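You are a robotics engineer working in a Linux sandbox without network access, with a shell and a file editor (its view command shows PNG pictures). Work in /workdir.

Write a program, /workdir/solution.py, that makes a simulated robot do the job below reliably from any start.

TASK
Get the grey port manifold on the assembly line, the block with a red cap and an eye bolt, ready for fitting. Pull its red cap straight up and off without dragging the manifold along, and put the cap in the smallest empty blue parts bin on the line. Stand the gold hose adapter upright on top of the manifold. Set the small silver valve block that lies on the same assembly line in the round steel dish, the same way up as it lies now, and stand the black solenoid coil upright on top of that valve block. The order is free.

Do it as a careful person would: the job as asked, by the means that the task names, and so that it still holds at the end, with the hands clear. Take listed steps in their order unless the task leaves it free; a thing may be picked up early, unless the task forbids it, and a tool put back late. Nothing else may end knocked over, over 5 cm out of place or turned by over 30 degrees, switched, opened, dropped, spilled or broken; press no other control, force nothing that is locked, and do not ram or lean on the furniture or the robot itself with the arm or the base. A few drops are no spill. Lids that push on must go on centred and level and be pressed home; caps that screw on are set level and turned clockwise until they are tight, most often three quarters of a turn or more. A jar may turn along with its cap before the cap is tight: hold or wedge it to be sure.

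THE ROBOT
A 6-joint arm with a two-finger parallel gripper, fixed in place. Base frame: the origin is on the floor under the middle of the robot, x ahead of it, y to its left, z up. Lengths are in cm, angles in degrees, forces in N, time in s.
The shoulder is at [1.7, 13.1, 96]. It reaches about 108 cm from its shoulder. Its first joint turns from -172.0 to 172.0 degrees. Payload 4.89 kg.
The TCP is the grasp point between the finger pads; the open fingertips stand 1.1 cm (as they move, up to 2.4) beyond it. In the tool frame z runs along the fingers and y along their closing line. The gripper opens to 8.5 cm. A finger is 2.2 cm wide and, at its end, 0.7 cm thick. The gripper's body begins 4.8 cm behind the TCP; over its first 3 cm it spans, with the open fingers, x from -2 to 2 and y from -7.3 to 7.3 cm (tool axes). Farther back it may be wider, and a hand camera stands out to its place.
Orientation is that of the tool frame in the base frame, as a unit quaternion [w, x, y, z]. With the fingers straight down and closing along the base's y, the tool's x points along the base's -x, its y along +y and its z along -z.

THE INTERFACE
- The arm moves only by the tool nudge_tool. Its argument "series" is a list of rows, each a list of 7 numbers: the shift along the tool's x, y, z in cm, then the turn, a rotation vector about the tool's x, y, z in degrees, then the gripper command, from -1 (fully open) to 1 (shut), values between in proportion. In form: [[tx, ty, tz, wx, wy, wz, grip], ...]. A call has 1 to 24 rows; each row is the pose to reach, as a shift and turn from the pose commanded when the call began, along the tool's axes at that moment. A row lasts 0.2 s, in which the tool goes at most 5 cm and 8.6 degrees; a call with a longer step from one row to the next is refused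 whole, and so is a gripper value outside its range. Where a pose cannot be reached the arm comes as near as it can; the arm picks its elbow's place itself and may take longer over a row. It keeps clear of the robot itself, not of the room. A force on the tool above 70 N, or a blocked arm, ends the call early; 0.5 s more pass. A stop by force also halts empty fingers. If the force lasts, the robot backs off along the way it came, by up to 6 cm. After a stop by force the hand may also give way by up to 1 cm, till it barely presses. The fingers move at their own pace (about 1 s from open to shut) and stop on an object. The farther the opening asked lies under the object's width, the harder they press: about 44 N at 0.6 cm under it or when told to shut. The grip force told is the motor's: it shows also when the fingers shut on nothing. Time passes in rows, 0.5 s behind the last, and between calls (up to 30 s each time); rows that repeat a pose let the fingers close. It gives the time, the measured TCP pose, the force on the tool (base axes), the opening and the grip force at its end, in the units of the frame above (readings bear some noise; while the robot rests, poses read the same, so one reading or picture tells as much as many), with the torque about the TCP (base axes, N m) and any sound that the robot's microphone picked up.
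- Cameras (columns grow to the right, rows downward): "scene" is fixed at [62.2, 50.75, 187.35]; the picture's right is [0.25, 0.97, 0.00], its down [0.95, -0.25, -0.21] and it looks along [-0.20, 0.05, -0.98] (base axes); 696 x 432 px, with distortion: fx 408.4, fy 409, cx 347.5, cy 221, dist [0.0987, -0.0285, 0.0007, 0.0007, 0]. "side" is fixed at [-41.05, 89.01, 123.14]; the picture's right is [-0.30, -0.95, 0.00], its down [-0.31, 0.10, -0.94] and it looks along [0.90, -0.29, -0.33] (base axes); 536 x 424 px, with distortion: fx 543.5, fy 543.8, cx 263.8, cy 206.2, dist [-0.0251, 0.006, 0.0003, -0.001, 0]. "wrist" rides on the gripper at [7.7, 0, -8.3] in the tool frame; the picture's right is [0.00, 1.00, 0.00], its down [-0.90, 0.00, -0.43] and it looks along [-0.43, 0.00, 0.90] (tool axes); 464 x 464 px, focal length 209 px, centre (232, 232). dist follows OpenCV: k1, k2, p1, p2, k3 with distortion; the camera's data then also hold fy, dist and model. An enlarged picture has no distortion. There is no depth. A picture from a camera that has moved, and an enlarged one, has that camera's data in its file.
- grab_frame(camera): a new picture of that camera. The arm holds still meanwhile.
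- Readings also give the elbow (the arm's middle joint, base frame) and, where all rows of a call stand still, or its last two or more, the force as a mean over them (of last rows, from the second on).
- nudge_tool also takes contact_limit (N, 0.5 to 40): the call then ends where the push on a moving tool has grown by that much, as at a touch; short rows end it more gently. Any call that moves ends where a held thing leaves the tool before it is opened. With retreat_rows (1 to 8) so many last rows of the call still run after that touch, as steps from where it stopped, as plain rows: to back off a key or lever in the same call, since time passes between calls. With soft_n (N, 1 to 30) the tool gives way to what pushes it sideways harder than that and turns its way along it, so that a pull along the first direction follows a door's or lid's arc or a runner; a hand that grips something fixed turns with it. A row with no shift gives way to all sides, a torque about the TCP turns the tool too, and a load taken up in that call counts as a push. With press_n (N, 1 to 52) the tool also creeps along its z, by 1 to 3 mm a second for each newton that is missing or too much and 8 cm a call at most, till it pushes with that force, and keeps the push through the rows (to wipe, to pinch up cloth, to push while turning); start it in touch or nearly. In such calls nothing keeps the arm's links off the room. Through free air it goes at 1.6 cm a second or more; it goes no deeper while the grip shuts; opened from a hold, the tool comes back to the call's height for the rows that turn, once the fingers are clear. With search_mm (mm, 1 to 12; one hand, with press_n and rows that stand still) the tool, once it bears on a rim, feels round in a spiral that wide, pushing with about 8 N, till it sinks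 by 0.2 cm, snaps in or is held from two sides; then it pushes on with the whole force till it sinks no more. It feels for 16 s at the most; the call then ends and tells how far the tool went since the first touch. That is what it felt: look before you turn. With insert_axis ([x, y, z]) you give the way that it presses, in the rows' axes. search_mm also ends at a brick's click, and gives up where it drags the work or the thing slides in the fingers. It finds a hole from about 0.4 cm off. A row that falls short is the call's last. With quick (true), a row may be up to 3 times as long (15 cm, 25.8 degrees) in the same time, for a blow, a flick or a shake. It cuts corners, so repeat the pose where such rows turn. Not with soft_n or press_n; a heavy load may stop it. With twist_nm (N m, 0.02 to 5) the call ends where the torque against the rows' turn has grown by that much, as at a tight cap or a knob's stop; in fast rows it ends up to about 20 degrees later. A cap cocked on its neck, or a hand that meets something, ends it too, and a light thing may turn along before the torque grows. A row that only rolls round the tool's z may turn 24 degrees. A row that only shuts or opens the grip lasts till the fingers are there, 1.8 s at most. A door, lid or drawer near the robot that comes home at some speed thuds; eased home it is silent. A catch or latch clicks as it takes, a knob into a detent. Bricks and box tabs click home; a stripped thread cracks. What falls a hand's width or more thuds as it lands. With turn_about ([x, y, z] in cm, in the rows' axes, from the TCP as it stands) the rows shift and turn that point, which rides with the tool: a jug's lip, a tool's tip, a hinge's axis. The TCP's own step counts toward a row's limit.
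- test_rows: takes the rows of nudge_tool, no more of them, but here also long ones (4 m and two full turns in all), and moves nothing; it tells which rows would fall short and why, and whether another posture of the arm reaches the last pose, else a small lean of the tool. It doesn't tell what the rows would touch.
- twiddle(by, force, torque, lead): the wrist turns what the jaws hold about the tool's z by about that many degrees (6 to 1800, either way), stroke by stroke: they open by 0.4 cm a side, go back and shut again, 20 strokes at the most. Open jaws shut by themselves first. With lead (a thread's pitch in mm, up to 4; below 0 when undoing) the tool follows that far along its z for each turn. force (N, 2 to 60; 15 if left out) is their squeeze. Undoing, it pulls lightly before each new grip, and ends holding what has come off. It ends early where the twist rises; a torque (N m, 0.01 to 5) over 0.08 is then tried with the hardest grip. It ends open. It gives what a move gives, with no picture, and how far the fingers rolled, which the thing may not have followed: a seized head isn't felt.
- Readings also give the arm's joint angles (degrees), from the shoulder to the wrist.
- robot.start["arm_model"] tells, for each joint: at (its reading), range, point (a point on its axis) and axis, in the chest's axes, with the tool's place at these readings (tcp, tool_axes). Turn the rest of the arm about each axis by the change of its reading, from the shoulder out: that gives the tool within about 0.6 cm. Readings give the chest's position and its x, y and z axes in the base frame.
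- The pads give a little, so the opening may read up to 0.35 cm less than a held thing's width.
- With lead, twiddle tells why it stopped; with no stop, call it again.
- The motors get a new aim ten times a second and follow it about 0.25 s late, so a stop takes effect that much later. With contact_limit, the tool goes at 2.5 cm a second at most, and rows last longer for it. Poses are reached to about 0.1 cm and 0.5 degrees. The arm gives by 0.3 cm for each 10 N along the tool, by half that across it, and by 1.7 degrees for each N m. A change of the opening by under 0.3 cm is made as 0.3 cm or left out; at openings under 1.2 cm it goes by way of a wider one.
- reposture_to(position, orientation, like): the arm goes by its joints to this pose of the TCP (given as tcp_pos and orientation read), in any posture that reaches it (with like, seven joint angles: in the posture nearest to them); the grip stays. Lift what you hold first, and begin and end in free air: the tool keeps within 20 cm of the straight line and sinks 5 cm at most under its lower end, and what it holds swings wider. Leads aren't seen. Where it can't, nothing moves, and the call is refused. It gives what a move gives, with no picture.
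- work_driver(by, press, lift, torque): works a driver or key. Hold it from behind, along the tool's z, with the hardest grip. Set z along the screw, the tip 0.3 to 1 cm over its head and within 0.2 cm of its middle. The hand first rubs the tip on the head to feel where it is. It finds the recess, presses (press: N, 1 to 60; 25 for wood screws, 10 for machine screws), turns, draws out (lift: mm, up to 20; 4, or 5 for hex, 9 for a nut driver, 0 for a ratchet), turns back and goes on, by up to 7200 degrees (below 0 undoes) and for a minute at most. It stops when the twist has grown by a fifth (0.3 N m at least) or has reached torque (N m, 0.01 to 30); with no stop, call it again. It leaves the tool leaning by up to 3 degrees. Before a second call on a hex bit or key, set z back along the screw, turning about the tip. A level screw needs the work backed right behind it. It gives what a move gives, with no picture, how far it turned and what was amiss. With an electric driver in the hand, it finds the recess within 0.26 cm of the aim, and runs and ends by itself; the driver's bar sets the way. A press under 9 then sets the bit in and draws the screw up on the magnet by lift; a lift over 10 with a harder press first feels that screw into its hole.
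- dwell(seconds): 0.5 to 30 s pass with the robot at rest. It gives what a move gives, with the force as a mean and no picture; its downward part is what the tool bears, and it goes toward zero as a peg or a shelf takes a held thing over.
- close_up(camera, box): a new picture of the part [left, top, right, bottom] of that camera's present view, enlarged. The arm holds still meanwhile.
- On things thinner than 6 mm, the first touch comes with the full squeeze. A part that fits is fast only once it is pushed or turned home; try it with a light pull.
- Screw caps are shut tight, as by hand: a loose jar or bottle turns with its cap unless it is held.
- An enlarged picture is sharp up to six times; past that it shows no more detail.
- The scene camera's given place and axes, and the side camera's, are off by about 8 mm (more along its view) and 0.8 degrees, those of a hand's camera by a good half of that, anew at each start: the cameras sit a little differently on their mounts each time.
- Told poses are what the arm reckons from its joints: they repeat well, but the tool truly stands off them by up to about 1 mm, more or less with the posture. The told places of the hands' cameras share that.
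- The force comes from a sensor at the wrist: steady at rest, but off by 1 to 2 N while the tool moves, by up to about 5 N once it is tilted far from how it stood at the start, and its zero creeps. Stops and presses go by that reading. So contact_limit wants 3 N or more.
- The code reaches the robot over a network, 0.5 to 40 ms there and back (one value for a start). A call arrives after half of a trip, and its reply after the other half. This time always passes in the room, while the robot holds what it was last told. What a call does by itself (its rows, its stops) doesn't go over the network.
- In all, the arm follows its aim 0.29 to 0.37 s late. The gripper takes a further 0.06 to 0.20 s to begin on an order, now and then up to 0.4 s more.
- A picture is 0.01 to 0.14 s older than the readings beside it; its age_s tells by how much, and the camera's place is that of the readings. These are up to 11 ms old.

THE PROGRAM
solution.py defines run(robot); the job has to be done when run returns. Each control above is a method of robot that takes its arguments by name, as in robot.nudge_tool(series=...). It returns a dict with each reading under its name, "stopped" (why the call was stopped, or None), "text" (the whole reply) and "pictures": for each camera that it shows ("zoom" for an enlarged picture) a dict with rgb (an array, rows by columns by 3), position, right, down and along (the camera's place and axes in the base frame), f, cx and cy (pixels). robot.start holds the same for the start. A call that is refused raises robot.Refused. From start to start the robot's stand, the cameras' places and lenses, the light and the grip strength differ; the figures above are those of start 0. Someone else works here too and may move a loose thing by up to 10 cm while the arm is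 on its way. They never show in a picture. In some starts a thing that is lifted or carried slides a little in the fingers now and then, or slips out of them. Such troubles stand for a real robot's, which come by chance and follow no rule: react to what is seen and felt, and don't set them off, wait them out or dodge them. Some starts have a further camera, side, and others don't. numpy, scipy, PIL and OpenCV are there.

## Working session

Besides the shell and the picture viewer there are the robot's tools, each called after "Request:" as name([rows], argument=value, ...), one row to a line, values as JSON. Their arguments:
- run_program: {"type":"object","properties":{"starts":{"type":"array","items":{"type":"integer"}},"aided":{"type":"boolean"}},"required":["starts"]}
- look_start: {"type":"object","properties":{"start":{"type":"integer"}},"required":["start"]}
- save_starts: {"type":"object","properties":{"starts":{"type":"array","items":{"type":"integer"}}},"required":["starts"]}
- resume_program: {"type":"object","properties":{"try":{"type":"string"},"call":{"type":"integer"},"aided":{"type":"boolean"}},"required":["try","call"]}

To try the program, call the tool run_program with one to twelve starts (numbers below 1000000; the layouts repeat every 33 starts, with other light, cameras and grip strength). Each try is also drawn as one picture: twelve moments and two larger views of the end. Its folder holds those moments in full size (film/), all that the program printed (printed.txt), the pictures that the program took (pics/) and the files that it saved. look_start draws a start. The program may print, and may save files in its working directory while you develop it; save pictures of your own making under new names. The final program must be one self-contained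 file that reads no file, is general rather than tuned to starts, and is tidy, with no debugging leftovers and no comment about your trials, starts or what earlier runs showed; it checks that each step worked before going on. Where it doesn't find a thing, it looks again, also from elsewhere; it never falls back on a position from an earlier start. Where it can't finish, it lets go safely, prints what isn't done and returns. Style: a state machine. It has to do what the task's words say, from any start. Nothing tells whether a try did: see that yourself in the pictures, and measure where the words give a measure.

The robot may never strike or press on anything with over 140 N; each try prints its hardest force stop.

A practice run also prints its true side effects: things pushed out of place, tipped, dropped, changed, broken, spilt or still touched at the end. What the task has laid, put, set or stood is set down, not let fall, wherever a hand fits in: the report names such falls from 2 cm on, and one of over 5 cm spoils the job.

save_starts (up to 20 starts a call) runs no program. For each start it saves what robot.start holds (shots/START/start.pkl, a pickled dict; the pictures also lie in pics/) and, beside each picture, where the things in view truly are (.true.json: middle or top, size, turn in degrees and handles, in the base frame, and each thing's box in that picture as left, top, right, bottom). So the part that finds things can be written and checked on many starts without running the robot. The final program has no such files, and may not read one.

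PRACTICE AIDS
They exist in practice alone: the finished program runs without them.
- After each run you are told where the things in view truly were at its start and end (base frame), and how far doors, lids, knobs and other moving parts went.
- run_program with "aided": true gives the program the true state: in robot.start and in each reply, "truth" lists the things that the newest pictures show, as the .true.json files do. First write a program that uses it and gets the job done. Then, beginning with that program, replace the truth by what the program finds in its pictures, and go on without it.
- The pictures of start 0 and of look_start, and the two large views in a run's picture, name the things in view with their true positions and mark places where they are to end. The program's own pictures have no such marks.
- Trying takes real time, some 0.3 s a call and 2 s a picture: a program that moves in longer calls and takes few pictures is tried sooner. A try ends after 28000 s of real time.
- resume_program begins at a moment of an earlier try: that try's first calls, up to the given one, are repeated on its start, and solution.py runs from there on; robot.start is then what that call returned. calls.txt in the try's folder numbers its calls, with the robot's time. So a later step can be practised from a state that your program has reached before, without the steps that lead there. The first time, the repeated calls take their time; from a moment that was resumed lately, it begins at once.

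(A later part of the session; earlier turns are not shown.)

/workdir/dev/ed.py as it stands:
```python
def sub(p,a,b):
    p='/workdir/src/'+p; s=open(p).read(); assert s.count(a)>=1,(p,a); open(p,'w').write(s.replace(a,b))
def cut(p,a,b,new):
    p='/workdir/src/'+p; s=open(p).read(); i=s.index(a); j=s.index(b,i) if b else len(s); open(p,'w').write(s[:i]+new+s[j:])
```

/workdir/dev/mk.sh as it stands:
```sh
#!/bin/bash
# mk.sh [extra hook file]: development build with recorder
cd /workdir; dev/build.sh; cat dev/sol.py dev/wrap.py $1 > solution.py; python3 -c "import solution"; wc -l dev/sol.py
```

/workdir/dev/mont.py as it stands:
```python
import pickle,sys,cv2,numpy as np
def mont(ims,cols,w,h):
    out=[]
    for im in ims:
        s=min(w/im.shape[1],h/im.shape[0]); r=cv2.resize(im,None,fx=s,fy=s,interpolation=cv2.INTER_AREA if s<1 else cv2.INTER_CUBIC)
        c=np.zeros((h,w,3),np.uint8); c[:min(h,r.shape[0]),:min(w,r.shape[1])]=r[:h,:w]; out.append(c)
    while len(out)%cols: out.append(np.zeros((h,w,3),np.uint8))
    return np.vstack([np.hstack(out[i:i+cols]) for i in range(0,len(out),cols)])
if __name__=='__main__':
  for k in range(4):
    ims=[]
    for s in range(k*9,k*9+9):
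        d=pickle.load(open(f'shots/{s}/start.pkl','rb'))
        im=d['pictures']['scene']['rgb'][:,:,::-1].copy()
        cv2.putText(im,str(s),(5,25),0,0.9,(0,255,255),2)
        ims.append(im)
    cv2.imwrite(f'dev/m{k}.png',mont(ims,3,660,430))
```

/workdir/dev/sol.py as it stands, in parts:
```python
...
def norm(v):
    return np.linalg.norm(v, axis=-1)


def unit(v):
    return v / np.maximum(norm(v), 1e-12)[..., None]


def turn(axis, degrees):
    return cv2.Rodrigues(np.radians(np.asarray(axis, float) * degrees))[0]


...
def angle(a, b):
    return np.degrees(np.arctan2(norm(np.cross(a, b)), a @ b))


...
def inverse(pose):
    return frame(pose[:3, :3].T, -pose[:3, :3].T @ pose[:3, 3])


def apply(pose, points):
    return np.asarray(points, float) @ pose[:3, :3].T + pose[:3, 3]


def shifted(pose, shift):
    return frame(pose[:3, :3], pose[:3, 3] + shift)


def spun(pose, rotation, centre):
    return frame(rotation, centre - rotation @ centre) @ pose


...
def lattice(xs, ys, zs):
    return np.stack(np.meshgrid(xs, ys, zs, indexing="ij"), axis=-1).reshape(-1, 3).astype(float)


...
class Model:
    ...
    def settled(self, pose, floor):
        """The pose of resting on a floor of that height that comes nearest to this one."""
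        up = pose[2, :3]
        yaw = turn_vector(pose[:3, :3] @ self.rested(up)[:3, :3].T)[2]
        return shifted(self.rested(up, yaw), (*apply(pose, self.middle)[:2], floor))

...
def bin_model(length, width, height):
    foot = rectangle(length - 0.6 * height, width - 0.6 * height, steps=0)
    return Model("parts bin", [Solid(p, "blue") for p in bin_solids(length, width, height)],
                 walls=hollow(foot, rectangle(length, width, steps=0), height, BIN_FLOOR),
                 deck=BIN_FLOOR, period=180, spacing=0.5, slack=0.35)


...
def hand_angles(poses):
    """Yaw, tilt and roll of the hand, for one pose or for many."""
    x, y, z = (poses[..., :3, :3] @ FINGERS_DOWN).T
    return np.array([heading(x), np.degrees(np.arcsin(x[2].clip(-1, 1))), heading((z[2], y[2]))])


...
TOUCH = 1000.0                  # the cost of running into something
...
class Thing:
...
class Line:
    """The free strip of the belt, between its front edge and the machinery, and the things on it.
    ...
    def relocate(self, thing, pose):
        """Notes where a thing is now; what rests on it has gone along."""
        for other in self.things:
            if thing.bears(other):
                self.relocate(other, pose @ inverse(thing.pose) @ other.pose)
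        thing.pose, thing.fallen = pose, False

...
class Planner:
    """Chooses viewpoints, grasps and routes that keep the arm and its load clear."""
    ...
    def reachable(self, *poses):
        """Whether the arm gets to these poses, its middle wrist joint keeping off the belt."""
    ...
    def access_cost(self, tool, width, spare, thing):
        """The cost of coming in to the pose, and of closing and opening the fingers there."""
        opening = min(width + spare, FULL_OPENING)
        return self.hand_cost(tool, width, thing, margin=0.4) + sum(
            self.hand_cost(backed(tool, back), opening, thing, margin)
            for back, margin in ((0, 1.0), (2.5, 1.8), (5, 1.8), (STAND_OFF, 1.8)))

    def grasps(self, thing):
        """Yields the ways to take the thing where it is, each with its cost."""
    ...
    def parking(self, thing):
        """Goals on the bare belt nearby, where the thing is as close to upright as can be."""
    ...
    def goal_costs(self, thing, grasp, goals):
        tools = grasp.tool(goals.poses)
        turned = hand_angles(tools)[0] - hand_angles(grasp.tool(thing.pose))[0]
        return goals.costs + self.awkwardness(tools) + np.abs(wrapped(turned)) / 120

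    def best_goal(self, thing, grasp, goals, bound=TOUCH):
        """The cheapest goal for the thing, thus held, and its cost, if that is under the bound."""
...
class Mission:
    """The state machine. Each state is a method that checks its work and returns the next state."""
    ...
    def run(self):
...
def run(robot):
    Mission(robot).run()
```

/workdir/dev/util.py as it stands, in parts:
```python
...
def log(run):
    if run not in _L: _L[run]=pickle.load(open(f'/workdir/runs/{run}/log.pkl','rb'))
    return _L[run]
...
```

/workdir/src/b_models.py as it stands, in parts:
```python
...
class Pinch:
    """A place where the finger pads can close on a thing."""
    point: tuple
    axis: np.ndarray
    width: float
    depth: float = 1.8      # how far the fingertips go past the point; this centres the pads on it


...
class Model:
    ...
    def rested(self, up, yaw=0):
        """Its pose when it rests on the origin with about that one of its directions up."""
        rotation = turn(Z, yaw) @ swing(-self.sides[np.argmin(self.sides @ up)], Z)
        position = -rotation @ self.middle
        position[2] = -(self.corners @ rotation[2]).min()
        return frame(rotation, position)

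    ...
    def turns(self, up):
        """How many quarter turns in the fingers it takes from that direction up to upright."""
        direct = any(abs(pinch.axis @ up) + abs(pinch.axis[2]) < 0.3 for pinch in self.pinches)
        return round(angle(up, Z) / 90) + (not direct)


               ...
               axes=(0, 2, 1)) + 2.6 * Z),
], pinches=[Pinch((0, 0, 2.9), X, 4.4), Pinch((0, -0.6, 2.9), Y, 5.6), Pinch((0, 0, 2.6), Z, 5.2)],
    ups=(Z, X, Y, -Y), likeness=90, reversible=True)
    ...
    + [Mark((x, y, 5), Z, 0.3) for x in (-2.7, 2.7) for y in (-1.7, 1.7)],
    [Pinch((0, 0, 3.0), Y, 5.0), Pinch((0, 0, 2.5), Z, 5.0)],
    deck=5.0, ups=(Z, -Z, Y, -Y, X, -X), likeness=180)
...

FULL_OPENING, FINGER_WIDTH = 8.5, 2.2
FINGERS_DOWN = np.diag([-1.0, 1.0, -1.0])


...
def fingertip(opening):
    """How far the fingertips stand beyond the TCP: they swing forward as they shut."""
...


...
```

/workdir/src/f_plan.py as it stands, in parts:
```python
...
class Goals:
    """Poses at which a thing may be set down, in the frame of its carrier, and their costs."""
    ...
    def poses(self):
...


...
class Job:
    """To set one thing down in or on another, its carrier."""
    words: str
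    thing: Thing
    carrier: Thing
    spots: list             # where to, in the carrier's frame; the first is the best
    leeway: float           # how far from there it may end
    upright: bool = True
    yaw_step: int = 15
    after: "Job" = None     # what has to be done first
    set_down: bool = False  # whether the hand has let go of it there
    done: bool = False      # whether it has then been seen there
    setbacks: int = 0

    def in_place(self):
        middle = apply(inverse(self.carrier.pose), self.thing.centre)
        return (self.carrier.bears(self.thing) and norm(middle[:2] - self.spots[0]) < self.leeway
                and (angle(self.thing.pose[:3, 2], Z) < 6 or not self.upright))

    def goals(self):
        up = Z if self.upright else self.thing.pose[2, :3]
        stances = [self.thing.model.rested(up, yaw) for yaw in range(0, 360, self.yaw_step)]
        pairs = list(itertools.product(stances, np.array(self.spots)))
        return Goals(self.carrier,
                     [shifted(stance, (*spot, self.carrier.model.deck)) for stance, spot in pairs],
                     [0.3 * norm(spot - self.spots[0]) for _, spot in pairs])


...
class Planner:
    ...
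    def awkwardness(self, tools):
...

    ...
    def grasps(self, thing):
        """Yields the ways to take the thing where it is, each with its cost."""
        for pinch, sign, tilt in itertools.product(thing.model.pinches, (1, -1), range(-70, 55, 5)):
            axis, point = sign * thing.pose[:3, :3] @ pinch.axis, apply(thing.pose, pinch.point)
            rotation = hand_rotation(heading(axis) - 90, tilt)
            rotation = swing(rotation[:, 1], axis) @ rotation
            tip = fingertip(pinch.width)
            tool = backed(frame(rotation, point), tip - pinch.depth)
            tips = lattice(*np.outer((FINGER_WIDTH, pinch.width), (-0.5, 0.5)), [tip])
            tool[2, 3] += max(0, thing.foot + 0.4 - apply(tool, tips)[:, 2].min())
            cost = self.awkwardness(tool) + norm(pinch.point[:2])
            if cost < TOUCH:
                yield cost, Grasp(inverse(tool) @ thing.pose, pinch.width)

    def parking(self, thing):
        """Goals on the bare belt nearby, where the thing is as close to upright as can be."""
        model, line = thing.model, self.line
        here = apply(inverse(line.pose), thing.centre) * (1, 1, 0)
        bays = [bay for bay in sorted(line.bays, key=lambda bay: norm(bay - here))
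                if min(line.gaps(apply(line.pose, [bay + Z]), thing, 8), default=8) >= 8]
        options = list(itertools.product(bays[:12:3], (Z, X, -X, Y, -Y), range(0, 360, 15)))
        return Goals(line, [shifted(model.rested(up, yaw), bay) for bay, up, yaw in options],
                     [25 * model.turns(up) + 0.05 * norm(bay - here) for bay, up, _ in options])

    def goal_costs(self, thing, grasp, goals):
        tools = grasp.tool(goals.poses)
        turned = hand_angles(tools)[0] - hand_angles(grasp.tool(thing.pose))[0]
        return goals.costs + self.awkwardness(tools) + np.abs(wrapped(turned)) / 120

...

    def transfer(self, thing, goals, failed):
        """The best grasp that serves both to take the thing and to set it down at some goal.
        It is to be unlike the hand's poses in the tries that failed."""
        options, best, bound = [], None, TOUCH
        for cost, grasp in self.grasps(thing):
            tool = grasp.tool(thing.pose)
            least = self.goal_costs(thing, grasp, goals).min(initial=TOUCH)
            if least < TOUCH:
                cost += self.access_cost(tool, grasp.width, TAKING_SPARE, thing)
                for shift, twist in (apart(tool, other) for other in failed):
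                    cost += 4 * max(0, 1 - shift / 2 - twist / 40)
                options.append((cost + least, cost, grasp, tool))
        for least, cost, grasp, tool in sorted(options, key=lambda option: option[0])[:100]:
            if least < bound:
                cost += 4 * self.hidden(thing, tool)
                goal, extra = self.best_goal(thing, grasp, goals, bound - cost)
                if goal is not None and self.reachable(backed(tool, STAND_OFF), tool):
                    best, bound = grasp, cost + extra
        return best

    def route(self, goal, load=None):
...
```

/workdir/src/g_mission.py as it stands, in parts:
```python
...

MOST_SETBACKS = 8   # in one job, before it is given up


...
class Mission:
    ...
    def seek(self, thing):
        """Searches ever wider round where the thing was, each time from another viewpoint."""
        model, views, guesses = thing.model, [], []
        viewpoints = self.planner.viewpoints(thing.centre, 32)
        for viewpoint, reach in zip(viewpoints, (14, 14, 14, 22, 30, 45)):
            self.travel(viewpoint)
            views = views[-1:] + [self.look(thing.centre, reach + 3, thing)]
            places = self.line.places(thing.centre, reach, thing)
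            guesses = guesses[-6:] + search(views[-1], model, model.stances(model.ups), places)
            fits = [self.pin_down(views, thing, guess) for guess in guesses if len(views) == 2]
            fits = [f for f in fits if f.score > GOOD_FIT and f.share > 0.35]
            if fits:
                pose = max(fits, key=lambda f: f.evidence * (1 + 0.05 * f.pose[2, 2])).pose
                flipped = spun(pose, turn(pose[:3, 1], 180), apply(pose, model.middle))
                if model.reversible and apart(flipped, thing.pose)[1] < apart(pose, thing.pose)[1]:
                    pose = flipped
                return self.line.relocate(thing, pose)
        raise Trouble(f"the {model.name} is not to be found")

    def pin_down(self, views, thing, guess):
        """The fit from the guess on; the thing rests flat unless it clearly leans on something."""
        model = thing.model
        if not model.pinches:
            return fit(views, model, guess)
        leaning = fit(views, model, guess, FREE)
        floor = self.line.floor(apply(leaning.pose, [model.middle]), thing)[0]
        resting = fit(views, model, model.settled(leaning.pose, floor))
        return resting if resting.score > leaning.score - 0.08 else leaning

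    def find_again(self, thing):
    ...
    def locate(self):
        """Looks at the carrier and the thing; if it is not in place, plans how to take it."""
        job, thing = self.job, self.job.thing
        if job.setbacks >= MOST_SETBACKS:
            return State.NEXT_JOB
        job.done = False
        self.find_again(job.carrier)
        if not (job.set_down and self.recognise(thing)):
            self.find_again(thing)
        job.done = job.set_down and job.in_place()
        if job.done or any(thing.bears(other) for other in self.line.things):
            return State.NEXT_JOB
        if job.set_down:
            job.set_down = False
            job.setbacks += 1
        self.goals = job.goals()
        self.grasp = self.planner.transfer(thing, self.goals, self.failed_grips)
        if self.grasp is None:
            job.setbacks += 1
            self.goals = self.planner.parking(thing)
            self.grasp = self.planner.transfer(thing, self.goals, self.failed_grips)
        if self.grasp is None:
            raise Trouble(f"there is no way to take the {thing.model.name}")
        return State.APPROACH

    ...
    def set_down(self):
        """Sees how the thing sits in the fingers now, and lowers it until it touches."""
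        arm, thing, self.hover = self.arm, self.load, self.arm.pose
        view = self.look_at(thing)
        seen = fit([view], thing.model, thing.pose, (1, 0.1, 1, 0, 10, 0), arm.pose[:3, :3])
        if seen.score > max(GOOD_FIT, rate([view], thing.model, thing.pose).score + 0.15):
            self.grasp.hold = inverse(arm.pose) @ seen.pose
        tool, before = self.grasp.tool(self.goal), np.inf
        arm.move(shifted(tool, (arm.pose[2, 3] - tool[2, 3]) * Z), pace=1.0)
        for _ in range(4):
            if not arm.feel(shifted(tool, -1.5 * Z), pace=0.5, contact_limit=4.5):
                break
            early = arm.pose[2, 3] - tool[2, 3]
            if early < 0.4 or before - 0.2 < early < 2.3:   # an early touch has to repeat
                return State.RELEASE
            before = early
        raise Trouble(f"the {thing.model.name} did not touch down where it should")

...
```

View /workdir/dev/a.png

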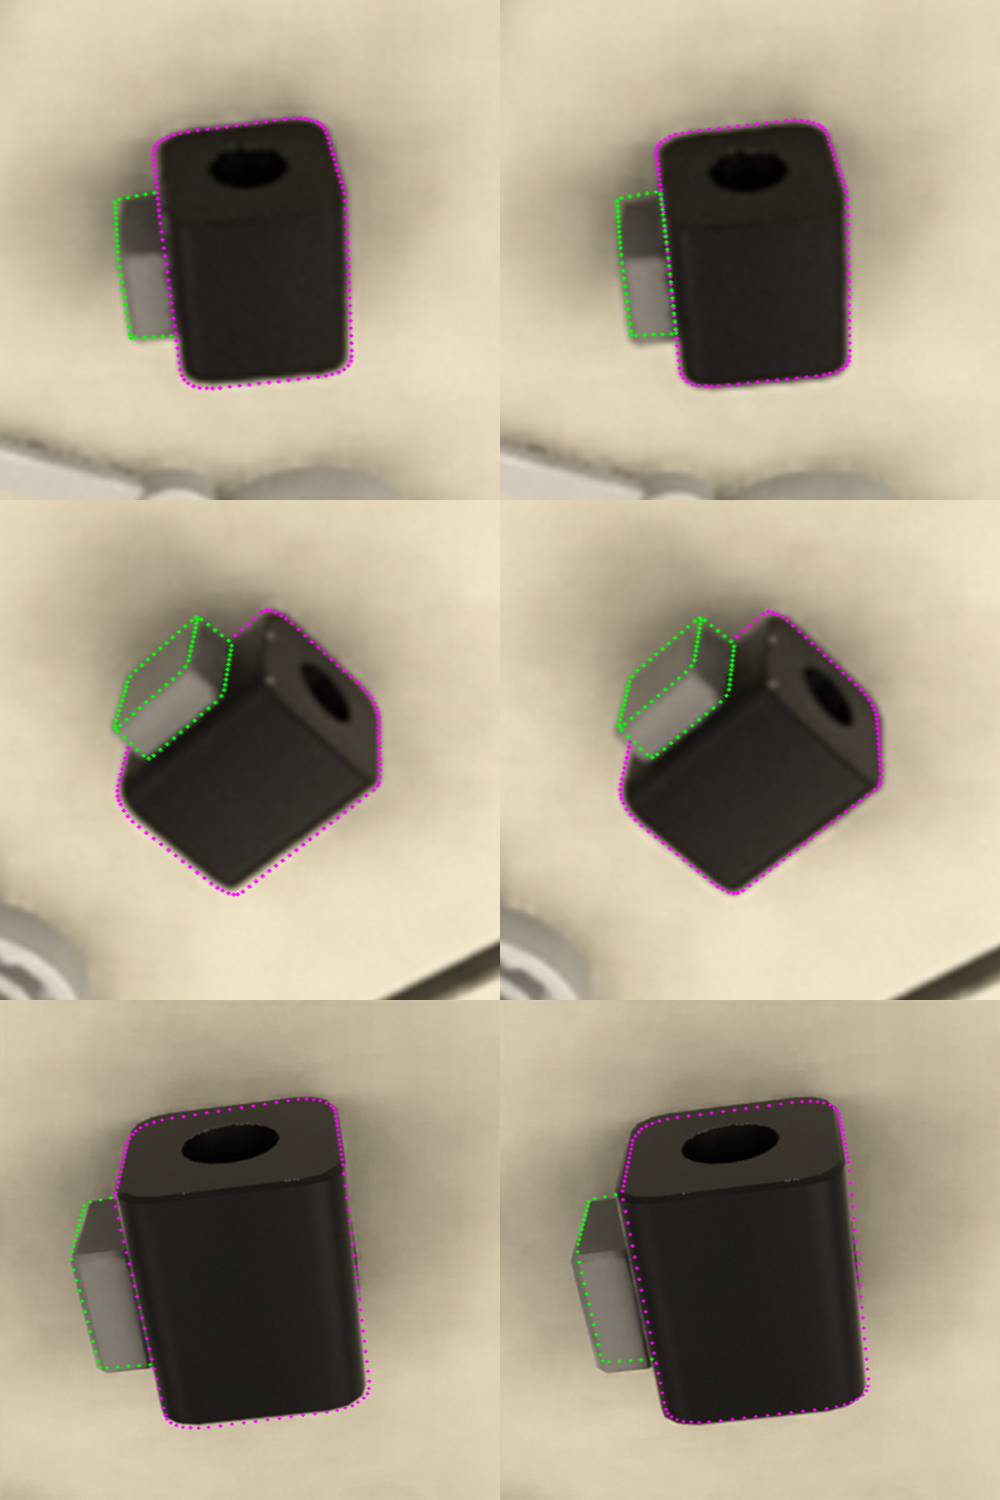

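```bash
cd /workdir && export PYTHONPATH=/workdir/dev:$PYTHONPATH && cat > dev/replay.py <<'E'
from util import *
class Stop(BaseException): pass
class Replay:
    class Refused(Exception): pass
    def __init__(s,run,upto): s.L=log(run); s.start=s.L[0][2]; s.n=0; s.upto=upto; s.mock=False
    def __getattr__(s,name):
        def f(**kw):
            if s.mock and name=='test_rows': return {'text':'ok'}
            if s.n>=s.upto: raise Stop()
            s.n+=1; assert s.L[s.n][0]==name,(s.n,name,s.L[s.n][0]); return s.L[s.n][2]
        return f
def state(run,upto):
    r=Replay(run,upto); m=S.Mission(r)
    try: m.run()
    except Stop: pass
    r.mock=True
    return m
def freeze(m):
    l=m.line
    return dict(line=dict(pose=l.pose,facing=l.facing,across=l.across,depth=l.depth,bays=l.bays),things=[(t.model.name,t.pose,np.ptp(t.model.corners,axis=0)) for t in l.things],mount=m.arm.mount,pose=m.arm.pose,start=m.arm.robot.start)
def thaw(d):
    class R:
        start=d['start']; Refused=Replay.Refused
        def test_rows(s,**k): return {'text':'ok'}
    m=S.Mission(R()); l=m.line=S.Line.__new__(S.Line); l.__dict__.update(d['line']); l.things=[]
    m.arm.mount=d['mount']; m.arm.pose=d['pose']; m.planner=S.Planner(m.arm,l)
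    for n,p,sz in d['things']:
        t=[t for t in [m.manifold,m.cap,*m.parts] if t.model.name==n]
        if t: t=t[0]
        elif m.bin.model is None: t=m.bin; t.model=S.bin_model(*sz)
        else: t=S.Thing(S.bin_model(*sz))
        t.pose=p; l.things.append(t)
    return m
if __name__=='__main__':
    m=state(sys.argv[1],int(sys.argv[2])); pickle.dump(freeze(m),open(f'dev/st_{sys.argv[1]}_{sys.argv[2]}.pkl','wb'))
E
time python3 dev/replay.py 015_start12 270; grep -n "approach valve\|locate valve" runs/015_start1/events.txt runs/015_start15/events.txt runs/015_start11/events.txt runs/015_start12/events.txt| head -20
```

```text
Setback in CARRY: it slipped out of the fingers.
Setback in LOCATE: there is no way to take the solenoid coil.
runs/015_start1/events.txt:95:[205] t=163.3 cpu=27 locate valve block tcp [ 58.85   9.97 101.04] ang [-0. 10.  0.] w 8.48 F [ 0.4 -0.8  0.7]
runs/015_start1/events.txt:99:[215] t=169.7 cpu=28 approach valve block tcp [ 70.24 -31.51  97.76] ang [-1. 10.  0.] w 8.48 F [ 0.2 -0.8  1.2]
runs/015_start1/events.txt:127:[257] t=219.4 cpu=29 locate valve block tcp [ 62.77 -45.4   91.92] ang [30. 45.  0.] w 6.89 F [ 0.6 -1.3  2.8]
runs/015_start1/events.txt:168:[283] t=249.5 cpu=38 locate valve block tcp [ 67.08 -44.41 102.62] ang [55.  5.  0.] w 8.53 F [-0.1 -1.   1. ]
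runs/015_start1/events.txt:174:[292] t=256.7 cpu=39 locate valve block tcp [ 65.89 -41.49  99.12] ang [-0. 10.  0.] w 8.53 F [ 0.2 -0.6  0.8]
runs/015_start1/events.txt:180:[301] t=261.9 cpu=39 locate valve block tcp [ 66.01 -41.72  99.07] ang [-0. 10.  0.] w 8.53 F [ 0.3 -1.2  1.2]
runs/015_start1/events.txt:190:[312] t=271.2 cpu=40 locate valve block tcp [ 58.87   9.96 101.01] ang [ 0. 10. -0.] w 8.53 F [ 0.5 -0.6  0.9]
runs/015_start15/events.txt:115:[194] t=154.4 cpu=30 locate valve block tcp [ 30.98  59.06 100.76] ang [45. 10. -0.] w 8.5 F [-0.3  0.4  0.5]
runs/015_start15/events.txt:119:[205] t=161.9 cpu=31 approach valve block tcp [69.62 39.42 97.6 ] ang [45. 10.  0.] w 8.5 F [ 0.2 -0.1  0.4]
runs/015_start15/events.txt:133:[228] t=189.7 cpu=32 locate valve block tcp [54.87 19.26 90.11] ang [60. 56.  0.] w 6.86 F [ 1.  -0.3  1.7]
runs/015_start15/events.txt:174:[281] t=233.3 cpu=34 locate valve block tcp [ 30.91  58.97 100.68] ang [45. 10.  0.] w 8.5 F [-0.2  0.2  0.2]
runs/015_start11/events.txt:115:[196] t=166.6 cpu=32 locate valve block tcp [ 58.79  19.92 100.87] ang [ 0. 10.  0.] w 8.5 F [ 0.1 -0.1  0.5]
runs/015_start11/events.txt:119:[206] t=173.3 cpu=32 approach valve block tcp [ 71.99 -21.47  97.62] ang [ 0. 10.  0.] w 8.5 F [ 0.  -0.6  0.2]
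runs/015_start11/events.txt:133:[233] t=203.4 cpu=33 locate valve block tcp [ 50.48 -24.46  91.59] ang [15. 34.  0.] w 6.89 F [ 1.1 -1.4  0.7]
runs/015_start11/events.txt:174:[287] t=247.1 cpu=35 locate valve block tcp [ 58.93  19.9  100.86] ang [ 0. 10.  0.] w 8.5 F [ 0.1 -0.1  0.4]
runs/015_start12/events.txt:121:[188] t=164.9 cpu=31 locate valve block tcp [ 30.84  59.22 100.78] ang [45. 10.  0.] w 8.48 F [ 0.6 -0.4 -0.4]
runs/015_start12/events.txt:125:[198] t=171.8 cpu=31 approach valve block tcp [69.52 39.36 97.55] ang [45. 10.  0.] w 8.48 F [-0.2 -0.8 -1. ]
runs/015_start12/events.txt:138:[225] t=202.4 cpu=32 locate valve block tcp [56.09 21.34 91.06] ang [60. 38.  1.] w 6.89 F [ 0.8 -0.8 -2.2]
runs/015_start12/events.txt:226:[310] t=287.2 cpu=44 locate valve block tcp [ 30.84  59.27 100.82] ang [45. 10.  0.] w 8.52 F [ 0.1 -0.7 -0.4]
real	0m39.103s
user	0m40.577s
sys	0m0.328s
```

```bash
cd /workdir && export PYTHONPATH=/workdir/dev:$PYTHONPATH && (python3 dev/replay.py 015_start1 215 & python3 dev/replay.py 015_start15 205; wait; python3 dev/replay.py 015_start11 206) ; cat > dev/t9.py <<'E'
from replay import *
m=thaw(pickle.load(open('dev/st_015_start12_270.pkl','rb')))
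job=m.jobs[3]; th=job.thing; P=m.planner
print(th.pose)
for flip in (0,1):
    pose=th.model.settled(th.pose,m.line.pose[2,3])
    if flip: pose=S.spun(pose,S.turn(pose[:3,1],180),S.apply(pose,th.model.middle))
    th.pose=pose; print('z axis',pose[:3,2])
    for name,goals in (('goal',job.goals()),('park',P.parking(th))):
        print(name,len(goals.local))
        rows=[]
        for cost,g in P.grasps(th):
            tool=g.tool(th.pose); gc=P.goal_costs(th,g,goals); least=gc.min(initial=1000)
            if least<1000:
                ac=P.access_cost(tool,g.width,S.TAKING_SPARE,th); goal,extra=P.best_goal(th,g,goals)
                rows.append((cost+ac+extra,g.width,S.hand_angles(tool).round(),round(cost,1),round(ac,1),round(least,1),round(extra,1),None if goal is None else S.hand_angles(g.tool(goal)).round(),P.reachable(tool)))
        for r in sorted(rows,key=lambda r:r[0])[:8]: print('  ',r)
E
python3 dev/t9.py
```

```text
[[ 0.03 -0.79  0.61 51.8 ]
 [ 0.01  0.61  0.79 42.05]
 [-1.   -0.01  0.03 79.64]
 [ 0.    0.    0.    1.  ]]
z axis [0.61 0.79 0.  ]
goal 4
   (np.float64(79.23325821980433), 5.6, array([ 52., -20.,  -0.]), np.float64(1.3), np.float64(71.7), np.float64(4.8), np.float64(6.3), array([-31.,  70.,   0.]), True)
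   (np.float64(229.4668272927056), 5.6, array([ 52., -25.,  -0.]), np.float64(1.6), np.float64(223.8), np.float64(4.1), np.float64(4.1), array([59., 65., -0.]), True)
   (np.float64(480.3054308782499), 5.6, array([ 52., -30.,  -0.]), np.float64(2.0), np.float64(474.9), np.float64(3.5), np.float64(3.5), array([59., 60., -0.]), True)
   (np.float64(816.3762654477617), 5.6, array([ 52., -35.,  -0.]), np.float64(2.4), np.float64(811.1), np.float64(2.9), np.float64(2.9), array([59., 55., -0.]), True)
   (np.float64(1212.4304947672488), 5.6, array([ 52., -40.,  -0.]), np.float64(2.9), np.float64(1207.2), np.float64(2.3), np.float64(2.3), array([59., 50., -0.]), True)
   (np.float64(1642.3939497267038), 5.6, array([ 52., -45.,  -0.]), np.float64(3.4), np.float64(1637.1), np.float64(1.9), np.float64(1.9), array([59., 45., -0.]), True)
   (np.float64(1986.4416000474646), 5.6, array([ 52., -50.,  -0.]), np.float64(4.0), np.float64(1981.0), np.float64(1.5), np.float64(1.5), array([59., 40., -0.]), True)
   (np.float64(2158.3727699758524), 5.6, array([ 52., -55.,  -0.]), np.float64(4.6), np.float64(2152.7), np.float64(1.1), np.float64(1.1), array([59., 35., -0.]), True)
park 480
   (np.float64(34.03068792700638), 5.6, array([52., 20., -0.]), np.float64(0.9), np.float64(3.4), np.float64(25.5), np.float64(29.8), array([45., 20., -0.]), True)
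   (np.float64(34.11394964595465), 5.6, array([52., 25., -0.]), np.float64(1.1), np.float64(3.4), np.float64(25.7), np.float64(29.7), array([45., 25., -0.]), True)
   (np.float64(34.37506051657155), 5.6, array([52., 15., -0.]), np.float64(0.7), np.float64(3.7), np.float64(25.3), np.float64(30.0), array([45., 15., -0.]), True)
   (np.float64(34.587423490131485), 5.6, array([52., 30., -0.]), np.float64(1.3), np.float64(3.4), np.float64(25.9), np.float64(29.9), array([45., 30., -0.]), True)
   (np.float64(34.89994351969243), 5.6, array([52., 10., -0.]), np.float64(0.6), np.float64(4.0), np.float64(25.2), np.float64(30.3), array([45., 10., -0.]), True)
   (np.float64(35.32715401247099), 5.6, array([52., 35., -0.]), np.float64(1.6), np.float64(3.6), np.float64(26.2), np.float64(30.2), array([45., 35., -0.]), True)
   (np.float64(35.36673878117389), 5.2, array([-38.,  25.,   0.]), np.float64(1.5), np.float64(3.4), np.float64(26.2), np.float64(30.5), array([15., 25.,  0.]), True)
   (np.float64(35.40326097189207), 5.2, array([-38.,  20.,   0.]), np.float64(1.3), np.float64(3.6), np.float64(26.0), np.float64(30.5), array([15., 20.,  0.]), True)
z axis [-0.61 -0.79 -0.  ]
goal 4
   (np.float64(10.683472386475351), 5.6, array([52., 40.,  0.]), np.float64(2.0), np.float64(3.8), np.float64(3.5), np.float64(4.9), array([-31., -50.,   0.]), True)
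   (np.float64(10.744673843792967), 5.6, array([52., 35.,  0.]), np.float64(1.6), np.float64(3.6), np.float64(4.1), np.float64(5.6), array([-31., -55.,   0.]), True)
   (np.float64(11.013584024905446), 5.6, array([52., 30.,  0.]), np.float64(1.3), np.float64(3.4), np.float64(4.8), np.float64(6.3), array([-31., -60.,   0.]), True)
   (np.float64(11.334309153746647), 5.6, array([52., 45.,  0.]), np.float64(2.4), np.float64(4.6), np.float64(2.9), np.float64(4.4), array([-31., -45.,   0.]), True)
   (np.float64(11.430796738132734), 5.6, array([52., 25.,  0.]), np.float64(1.1), np.float64(3.4), np.float64(5.5), np.float64(7.0), array([-31., -65.,   0.]), True)
   (np.float64(12.112499961612707), 5.6, array([52., 20.,  0.]), np.float64(0.9), np.float64(3.4), np.float64(6.3), np.float64(7.8), array([-31., -70.,   0.]), True)
   (np.float64(20.134149667085318), 5.6, array([52., 50.,  0.]), np.float64(2.9), np.float64(13.4), np.float64(2.3), np.float64(3.8), array([-31., -40.,   0.]), True)
park 480
   (np.float64(13.32669327076118), 5.6, array([52., 40.,  0.]), np.float64(2.0), np.float64(3.8), np.float64(3.6), np.float64(7.6), array([-30., -50.,   0.]), True)
   (np.float64(13.509143389419386), 5.6, array([52., 35.,  0.]), np.float64(1.6), np.float64(3.6), np.float64(4.2), np.float64(8.3), array([-30., -55.,   0.]), True)
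   (np.float64(13.818168362663554), 5.6, array([52., 45.,  0.]), np.float64(2.4), np.float64(4.6), np.float64(3.0), np.float64(6.8), array([120., -45.,   0.]), True)
   (np.float64(14.710577919822189), 5.6, array([52., 30.,  0.]), np.float64(1.3), np.float64(3.4), np.float64(4.9), np.float64(10.0), array([135., -60.,   0.]), True)
   (np.float64(20.91448832195251), 5.6, array([52., 25.,  0.]), np.float64(1.1), np.float64(3.4), np.float64(5.7), np.float64(16.5), array([-30., -65.,   0.]), True)
   (np.float64(22.47925920289173), 5.6, array([52., 50.,  0.]), np.float64(2.9), np.float64(13.4), np.float64(2.5), np.float64(6.2), array([120., -40.,   0.]), True)
   (np.float64(34.37506051657148), 5.6, array([52., 15.,  0.]), np.float64(0.7), np.float64(3.7), np.float64(25.3), np.float64(30.0), array([45., 15.,  0.]), True)
   (np.float64(34.89994351969211), 5.6, array([52., 10.,  0.]), np.float64(0.6), np.float64(4.0), np.float64(25.2), np.float64(30.3), array([45., 10.,  0.]), True)
```

```bash
cd /workdir && export PYTHONPATH=/workdir/dev:$PYTHONPATH && cp -r src src_v2 && python3 - <<'E'
from ed import *
sub('b_models.py',"    depth: float = 1.8      # how far","    depth: float = 1.6      # how far")
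sub('b_models.py',"[Pinch((0, 0, 3.0), Y, 5.0), Pinch((0, 0, 2.5), Z, 5.0)],","[Pinch((0, 0, 2.5), axis, 5.0) for axis in (Y, Z)],")
sub('b_models.py',"""pinches=[Pinch((0, 0, 2.9), X, 4.4), Pinch((0, -0.6, 2.9), Y, 5.6), Pinch((0, 0, 2.6), Z, 5.2)],""","""pinches=[Pinch((0, 0, 2.6), X, 4.4), Pinch((0, -0.6, 2.6), Y, 5.6), Pinch((0, 0, 2.6), Z, 5.2)],""")
sub('b_models.py',"FULL_OPENING, FINGER_WIDTH = 8.5, 2.2\n","FULL_OPENING, FINGER_WIDTH = 8.5, 2.2\nTHROAT = 4.7    # how far in from the fingertips a wide thing can go before it meets the linkage\n")
cut('f_plan.py',"            tips = lattice(","            cost = self.awkwardness(tool)","""            tips = lattice(*np.outer((FINGER_WIDTH, pinch.width), (-0.5, 0.5)), [tip])
            inmost = apply(inverse(tool) @ thing.pose, thing.model.corners)[:, 2].min()
            tool[2, 3] += max(0, thing.foot + 0.4 - apply(tool, tips)[:, 2].min(),
                              (tip - inmost - THROAT) / max(-tool[2, 2], 0.3))
""")
cut('f_plan.py',"        options = list(itertools.product(bays","    def goal_costs","""        poses, costs = [], []
        for bay, up, yaw in itertools.product(bays[:12:3], (Z, X, -X, Y, -Y), range(0, 360, 15)):
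            poses.append(shifted(model.rested(up, yaw), bay))
            crosswise = abs(poses[-1][0, 2])    # the hand has more room to tilt along the belt
            costs.append(20 * model.turns(up) + 10 * crosswise + 0.05 * norm(bay - here))
        return Goals(line, poses, costs)

""")
sub('f_plan.py','''    def transfer(self, thing, goals, failed):
        """The best grasp that serves both to take the thing and to set it down at some goal.
        It is to be unlike the hand's poses in the tries that failed."""
        options, best, bound = [], None, TOUCH
''','''    def transfer(self, thing, goals, failed, bound=TOUCH):
        """The best grasp that serves both to take the thing and to set it down at some goal, and
        its cost, if under the bound. It is to be unlike the hand's poses in tries that failed."""
        options, best = [], None
''')
sub('f_plan.py',"""                    best, bound = grasp, cost + extra
        return best
""","""                    best, bound = grasp, cost + extra
        return best, bound
""")
cut('g_mission.py',"        self.goals = job.goals()\n","        if self.grasp is None:\n            raise","""        self.goals = job.goals()
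        self.grasp, cost = self.planner.transfer(thing, self.goals, self.failed_grips)
        if cost > DETOUR * (1 + job.detours) or self.grasp is None:
            parking = self.planner.parking(thing)
            grasp, _ = self.planner.transfer(thing, parking, self.failed_grips, cost)
            if grasp:
                self.goals, self.grasp = parking, grasp
                job.detours += 1
""")
sub('g_mission.py',"if job.setbacks >= MOST_SETBACKS:","if job.setbacks + job.detours >= MOST_SETBACKS:")
sub('g_mission.py',"MOST_SETBACKS = 8   # in one job, before it is given up\n","MOST_SETBACKS = 10  # in one job, before it is given up\nDETOUR = 40.0       # the cost from which it is better to put a thing down and take it anew\n")
sub('f_plan.py',"    setbacks: int = 0\n","    setbacks: int = 0\n    detours: int = 0        # how often it was put down on the belt to be taken anew\n")
cut('g_mission.py',"                flipped = spun(","                return self.line.relocate(thing, pose)","""                centre = apply(pose, model.middle)
                likely_up = thing.pose[:3, 2] + 0.5 * unit(centre - thing.centre)   # if it toppled
                if model.reversible and pose[:3, 2] @ likely_up < 0:
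                    pose = spun(pose, turn(pose[:3, 1], 180), centre)
""")
sub('g_mission.py',"""        return resting if resting.score > leaning.score - 0.08 else leaning
""","""        if angle(leaning.pose[2, :3], resting.pose[2, :3]) < 8:
            return resting
        leaning.pose[2, 3] += max(0, floor - Thing(model, leaning.pose).foot)
        return max(resting, leaning, key=lambda f: f.score - 0.08 * (f is leaning))
""")
sub('g_mission.py',"if early < 0.4 or before - 0.2 < early < 2.3:   # an early","if early < 0.4 or early > before - 0.2:     # an early")
E
dev/build.sh; cat > dev/t10.py <<'E'
from replay import *
import glob
for f in sorted(glob.glob('dev/st_*.pkl')):
    m=thaw(pickle.load(open(f,'rb'))); P=m.planner
    job=m.jobs[3 if '270' in f else 2]; th=job.thing
    if '270' in f: th.pose=th.model.settled(th.pose,m.line.pose[2,3])
    for goals in (job.goals(),P.parking(th)):
        g,c=P.transfer(th,goals,[]); goal,e=P.best_goal(th,g,goals)
        tip=S.apply(S.inverse(g.hold),(0,0,S.fingertip(g.width)))
        print(f,round(c,1),g.width,S.hand_angles(g.tool(th.pose)).round(),'tip',tip,'->',S.hand_angles(g.tool(goal)).round(),goal[:3,3],goal[:3,2],round(e,1))
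E
python3 dev/t10.py
```

```text
dev/st_015_start11_206.pkl 15.0 5.0 [20. 50. -0.] tip [1.23 0.   3.32] -> [15. 50.  0.] [ 55.94 -23.08  79.28] [-0. -0.  1.] 2.3
dev/st_015_start11_206.pkl 15.7 5.0 [20. 50. -0.] tip [1.23 0.   3.32] -> [15. 50.  0.] [ 69.69 -31.8   77.88] [0. 0. 1.] 3.0
dev/st_015_start12_270.pkl 72.1 5.6 [ 52. -20.  -0.] tip [ 1.42 -0.6   2.05] -> [149.  70.  -0.] [59.15 26.68 84.24] [-0. -0.  1.] 7.2
dev/st_015_start12_270.pkl 30.5 5.2 [-38.  25.   0.] tip [ 1.34 -0.68  2.6 ] -> [45. 25.  0.] [57.98 43.23 80.04] [-0.71  0.71  0.  ] 25.6
dev/st_015_start15_205.pkl 22.9 5.0 [65. 45. -0.] tip [1.13 0.   2.98] -> [60. 45. -0.] [59.41 26.68 79.23] [-0. -0.  1.] 1.9
dev/st_015_start15_205.pkl 23.6 5.0 [65. 45. -0.] tip [1.13 0.   2.98] -> [60. 45. -0.] [77.47 30.42 77.83] [0. 0. 1.] 2.6
dev/st_015_start1_215.pkl 43.6 5.0 [20. 45. -0.] tip [1.13 0.   2.98] -> [15. 45.  0.] [ 55.82 -33.08  79.35] [-0. -0.  1.] 1.9
dev/st_015_start1_215.pkl 44.4 5.0 [20. 45. -0.] tip [1.13 0.   2.98] -> [30. 45. -0.] [ 69.09 -23.67  77.95] [0. 0. 1.] 2.6
```

```bash
cd /workdir && export PYTHONPATH=/workdir/dev:$PYTHONPATH && python3 - <<'E'
from ed import *
cut('g_mission.py',"        if cost > DETOUR * (1 + job.detours)","        if self.grasp is None:\n            raise","""        bound = cost - DETOUR * (1 + job.detours)
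        if bound > 0:
            parking = self.planner.parking(thing)
            grasp, _ = self.planner.transfer(thing, parking, self.failed_grips, bound)
            if grasp:
                self.goals, self.grasp = parking, grasp
                job.detours += 1
""")
sub('g_mission.py',"DETOUR = 40.0       # the cost from which it is better to put a thing down and take it anew","DETOUR = 15.0       # the cost of putting a thing down on the belt to take it anew")
E
dev/mk.sh
```

```text
1500 dev/sol.py
```

Request:
run_program(starts=[1,12,15,11], aided=true)

```text
start 1: the program ran to its end; ended at 241 s after 298 calls; force stops 0; side effects: none; picture: runs/016_start1/film.png
truly, at the start (base frame, cm): port manifold middle [62.0, 10.0, 80.8], turned 0.0 degrees; port cap middle [65.0, 10.0, 84.7], turned 0.0 degrees; parts bin middle [76.5, 30.5, 81.0], turned 0.0 degrees; hose adapter middle [56.0, -5.0, 79.9], turned 0.0 degrees; valve block middle [79.3, -31.4, 80.5], turned 20.0 degrees; steel parts dish middle [56.0, -33.0, 80.1], turned 0.0 degrees; new solenoid coil middle [58.0, -16.6, 80.6], turned 0.0 degrees; assembly line stop button middle [36.5, -4.0, 76.5], slid to 0.0 (shut 0.0, open 1.0)
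truly, at the end (base frame, cm): port manifold middle [62.0, 10.0, 80.8], turned 0.0 degrees; port cap middle [76.4, 30.4, 79.4], turned -15.0 degrees; parts bin middle [76.5, 30.5, 81.0], turned 0.0 degrees; hose adapter middle [64.2, 9.9, 85.5], turned 1.0 degrees; valve block middle [55.7, -33.1, 81.9], turned 15.0 degrees; steel parts dish middle [56.0, -33.0, 80.1], turned 0.0 degrees; new solenoid coil middle [55.7, -33.8, 87.0], turned 15.0 degrees; ring spanner middle [71.8, -27.5, 78.5], turned 70.0 degrees
truly, parts that move: assembly line stop button slides from 0 (shut) to 10 (open) mm: 0 at the start, 0 to 0 on the way, 0 at the end
All done.

start 12: the program ran to its end; ended at 292 s after 319 calls; force stops 0; side effects: none; picture: runs/016_start12/film.png
truly, at the start (base frame, cm): port manifold middle [33.2, 61.5, 80.8], turned 45.0 degrees; port cap middle [35.4, 63.6, 84.7], turned 45.0 degrees; parts bin middle [29.0, 86.2, 81.0], turned 45.0 degrees; hose adapter middle [39.6, 46.7, 79.9], turned 45.0 degrees; valve block middle [74.8, 44.5, 80.5], turned 65.0 degrees; steel parts dish middle [59.4, 26.9, 80.1], turned 45.0 degrees; new solenoid coil middle [49.2, 39.9, 80.6], turned 45.0 degrees; lifting eye bolt middle [30.9, 59.2, 85.6], turned 45.0 degrees; assembly line stop button middle [25.1, 33.6, 76.5], slid to 0.0 (shut 0.0, open 1.0)
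truly, at the end (base frame, cm): port manifold middle [33.2, 61.5, 80.8], turned 45.0 degrees; port cap middle [28.1, 85.4, 79.4], turned 74.0 degrees; parts bin middle [29.0, 86.3, 81.0], turned 45.0 degrees; hose adapter middle [34.9, 63.2, 85.5], turned 47.0 degrees; valve block middle [59.3, 26.8, 81.9], turned 45.0 degrees; steel parts dish middle [59.4, 26.9, 80.1], turned 45.0 degrees; new solenoid coil middle [59.7, 26.4, 87.0], turned 44.0 degrees; ring spanner middle [66.6, 41.9, 78.5], turned 115.0 degrees
truly, parts that move: assembly line stop button slides from 0 (shut) to 10 (open) mm: 0 at the start, 0 to 0 on the way, 0 at the end
Setback in CARRY: it slipped out of the fingers.
All done.

start 15: the program ran to its end; ended at 239 s after 283 calls; force stops 0; side effects: none; picture: runs/016_start15/film.png
truly, at the start (base frame, cm): port manifold middle [33.2, 61.5, 80.8], turned 45.0 degrees; port cap middle [35.4, 63.6, 84.7], turned 45.0 degrees; parts bin middle [29.0, 86.2, 81.0], turned 45.0 degrees; hose adapter middle [39.6, 46.7, 79.9], turned 45.0 degrees; valve block middle [74.8, 44.5, 80.5], turned 65.0 degrees; steel parts dish middle [59.4, 26.9, 80.1], turned 45.0 degrees; new solenoid coil middle [49.2, 39.9, 80.6], turned 45.0 degrees; lifting eye bolt middle [30.9, 59.2, 85.6], turned 45.0 degrees; assembly line stop button middle [25.1, 33.6, 76.5], slid to 0.0 (shut 0.0, open 1.0)
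truly, at the end (base frame, cm): port manifold middle [33.2, 61.5, 80.8], turned 45.0 degrees; port cap middle [29.0, 86.1, 79.4], turned 60.0 degrees; parts bin middle [29.0, 86.3, 81.0], turned 45.0 degrees; hose adapter middle [34.8, 63.0, 85.5], turned 47.0 degrees; valve block middle [59.2, 26.7, 81.9], turned 60.0 degrees; steel parts dish middle [59.4, 26.9, 80.1], turned 45.0 degrees; new solenoid coil middle [59.6, 26.5, 87.0], turned 60.0 degrees; ring spanner middle [66.7, 41.9, 78.5], turned 115.0 degrees
truly, parts that move: assembly line stop button slides from 0 (shut) to 10 (open) mm: 0 at the start, 0 to 0 on the way, 0 at the end
All done.

start 11: the program ran to its end; ended at 248 s after 289 calls; force stops 0; side effects: none; picture: runs/016_start11/film.png
truly, at the start (base frame, cm): port manifold middle [62.0, 20.0, 80.8], turned 0.0 degrees; port cap middle [65.0, 20.0, 84.7], turned 0.0 degrees; parts bin middle [76.5, 40.5, 81.0], turned 0.0 degrees; hose adapter middle [56.0, 5.0, 79.9], turned 0.0 degrees; valve block middle [79.3, -21.4, 80.5], turned 20.0 degrees; steel parts dish middle [56.0, -23.0, 80.1], turned 0.0 degrees; new solenoid coil middle [58.0, -6.6, 80.6], turned 0.0 degrees
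truly, at the end (base frame, cm): port manifold middle [62.0, 20.0, 80.8], turned 0.0 degrees; port cap middle [76.4, 40.4, 79.4], turned -15.0 degrees; parts bin middle [76.5, 40.5, 81.0], turned 0.0 degrees; hose adapter middle [64.1, 20.0, 85.5], turned 5.0 degrees; valve block middle [55.7, -23.1, 81.9], turned 15.0 degrees; steel parts dish middle [56.0, -23.0, 80.1], turned 0.0 degrees; new solenoid coil middle [55.8, -23.8, 87.0], turned 14.0 degrees; ring spanner middle [71.8, -17.5, 78.5], turned 70.0 degrees
truly, parts that move: assembly line stop button slides from 0 (shut) to 10 (open) mm: 0 at the start, 0 to 0 on the way, 0 at the end
All done.
```

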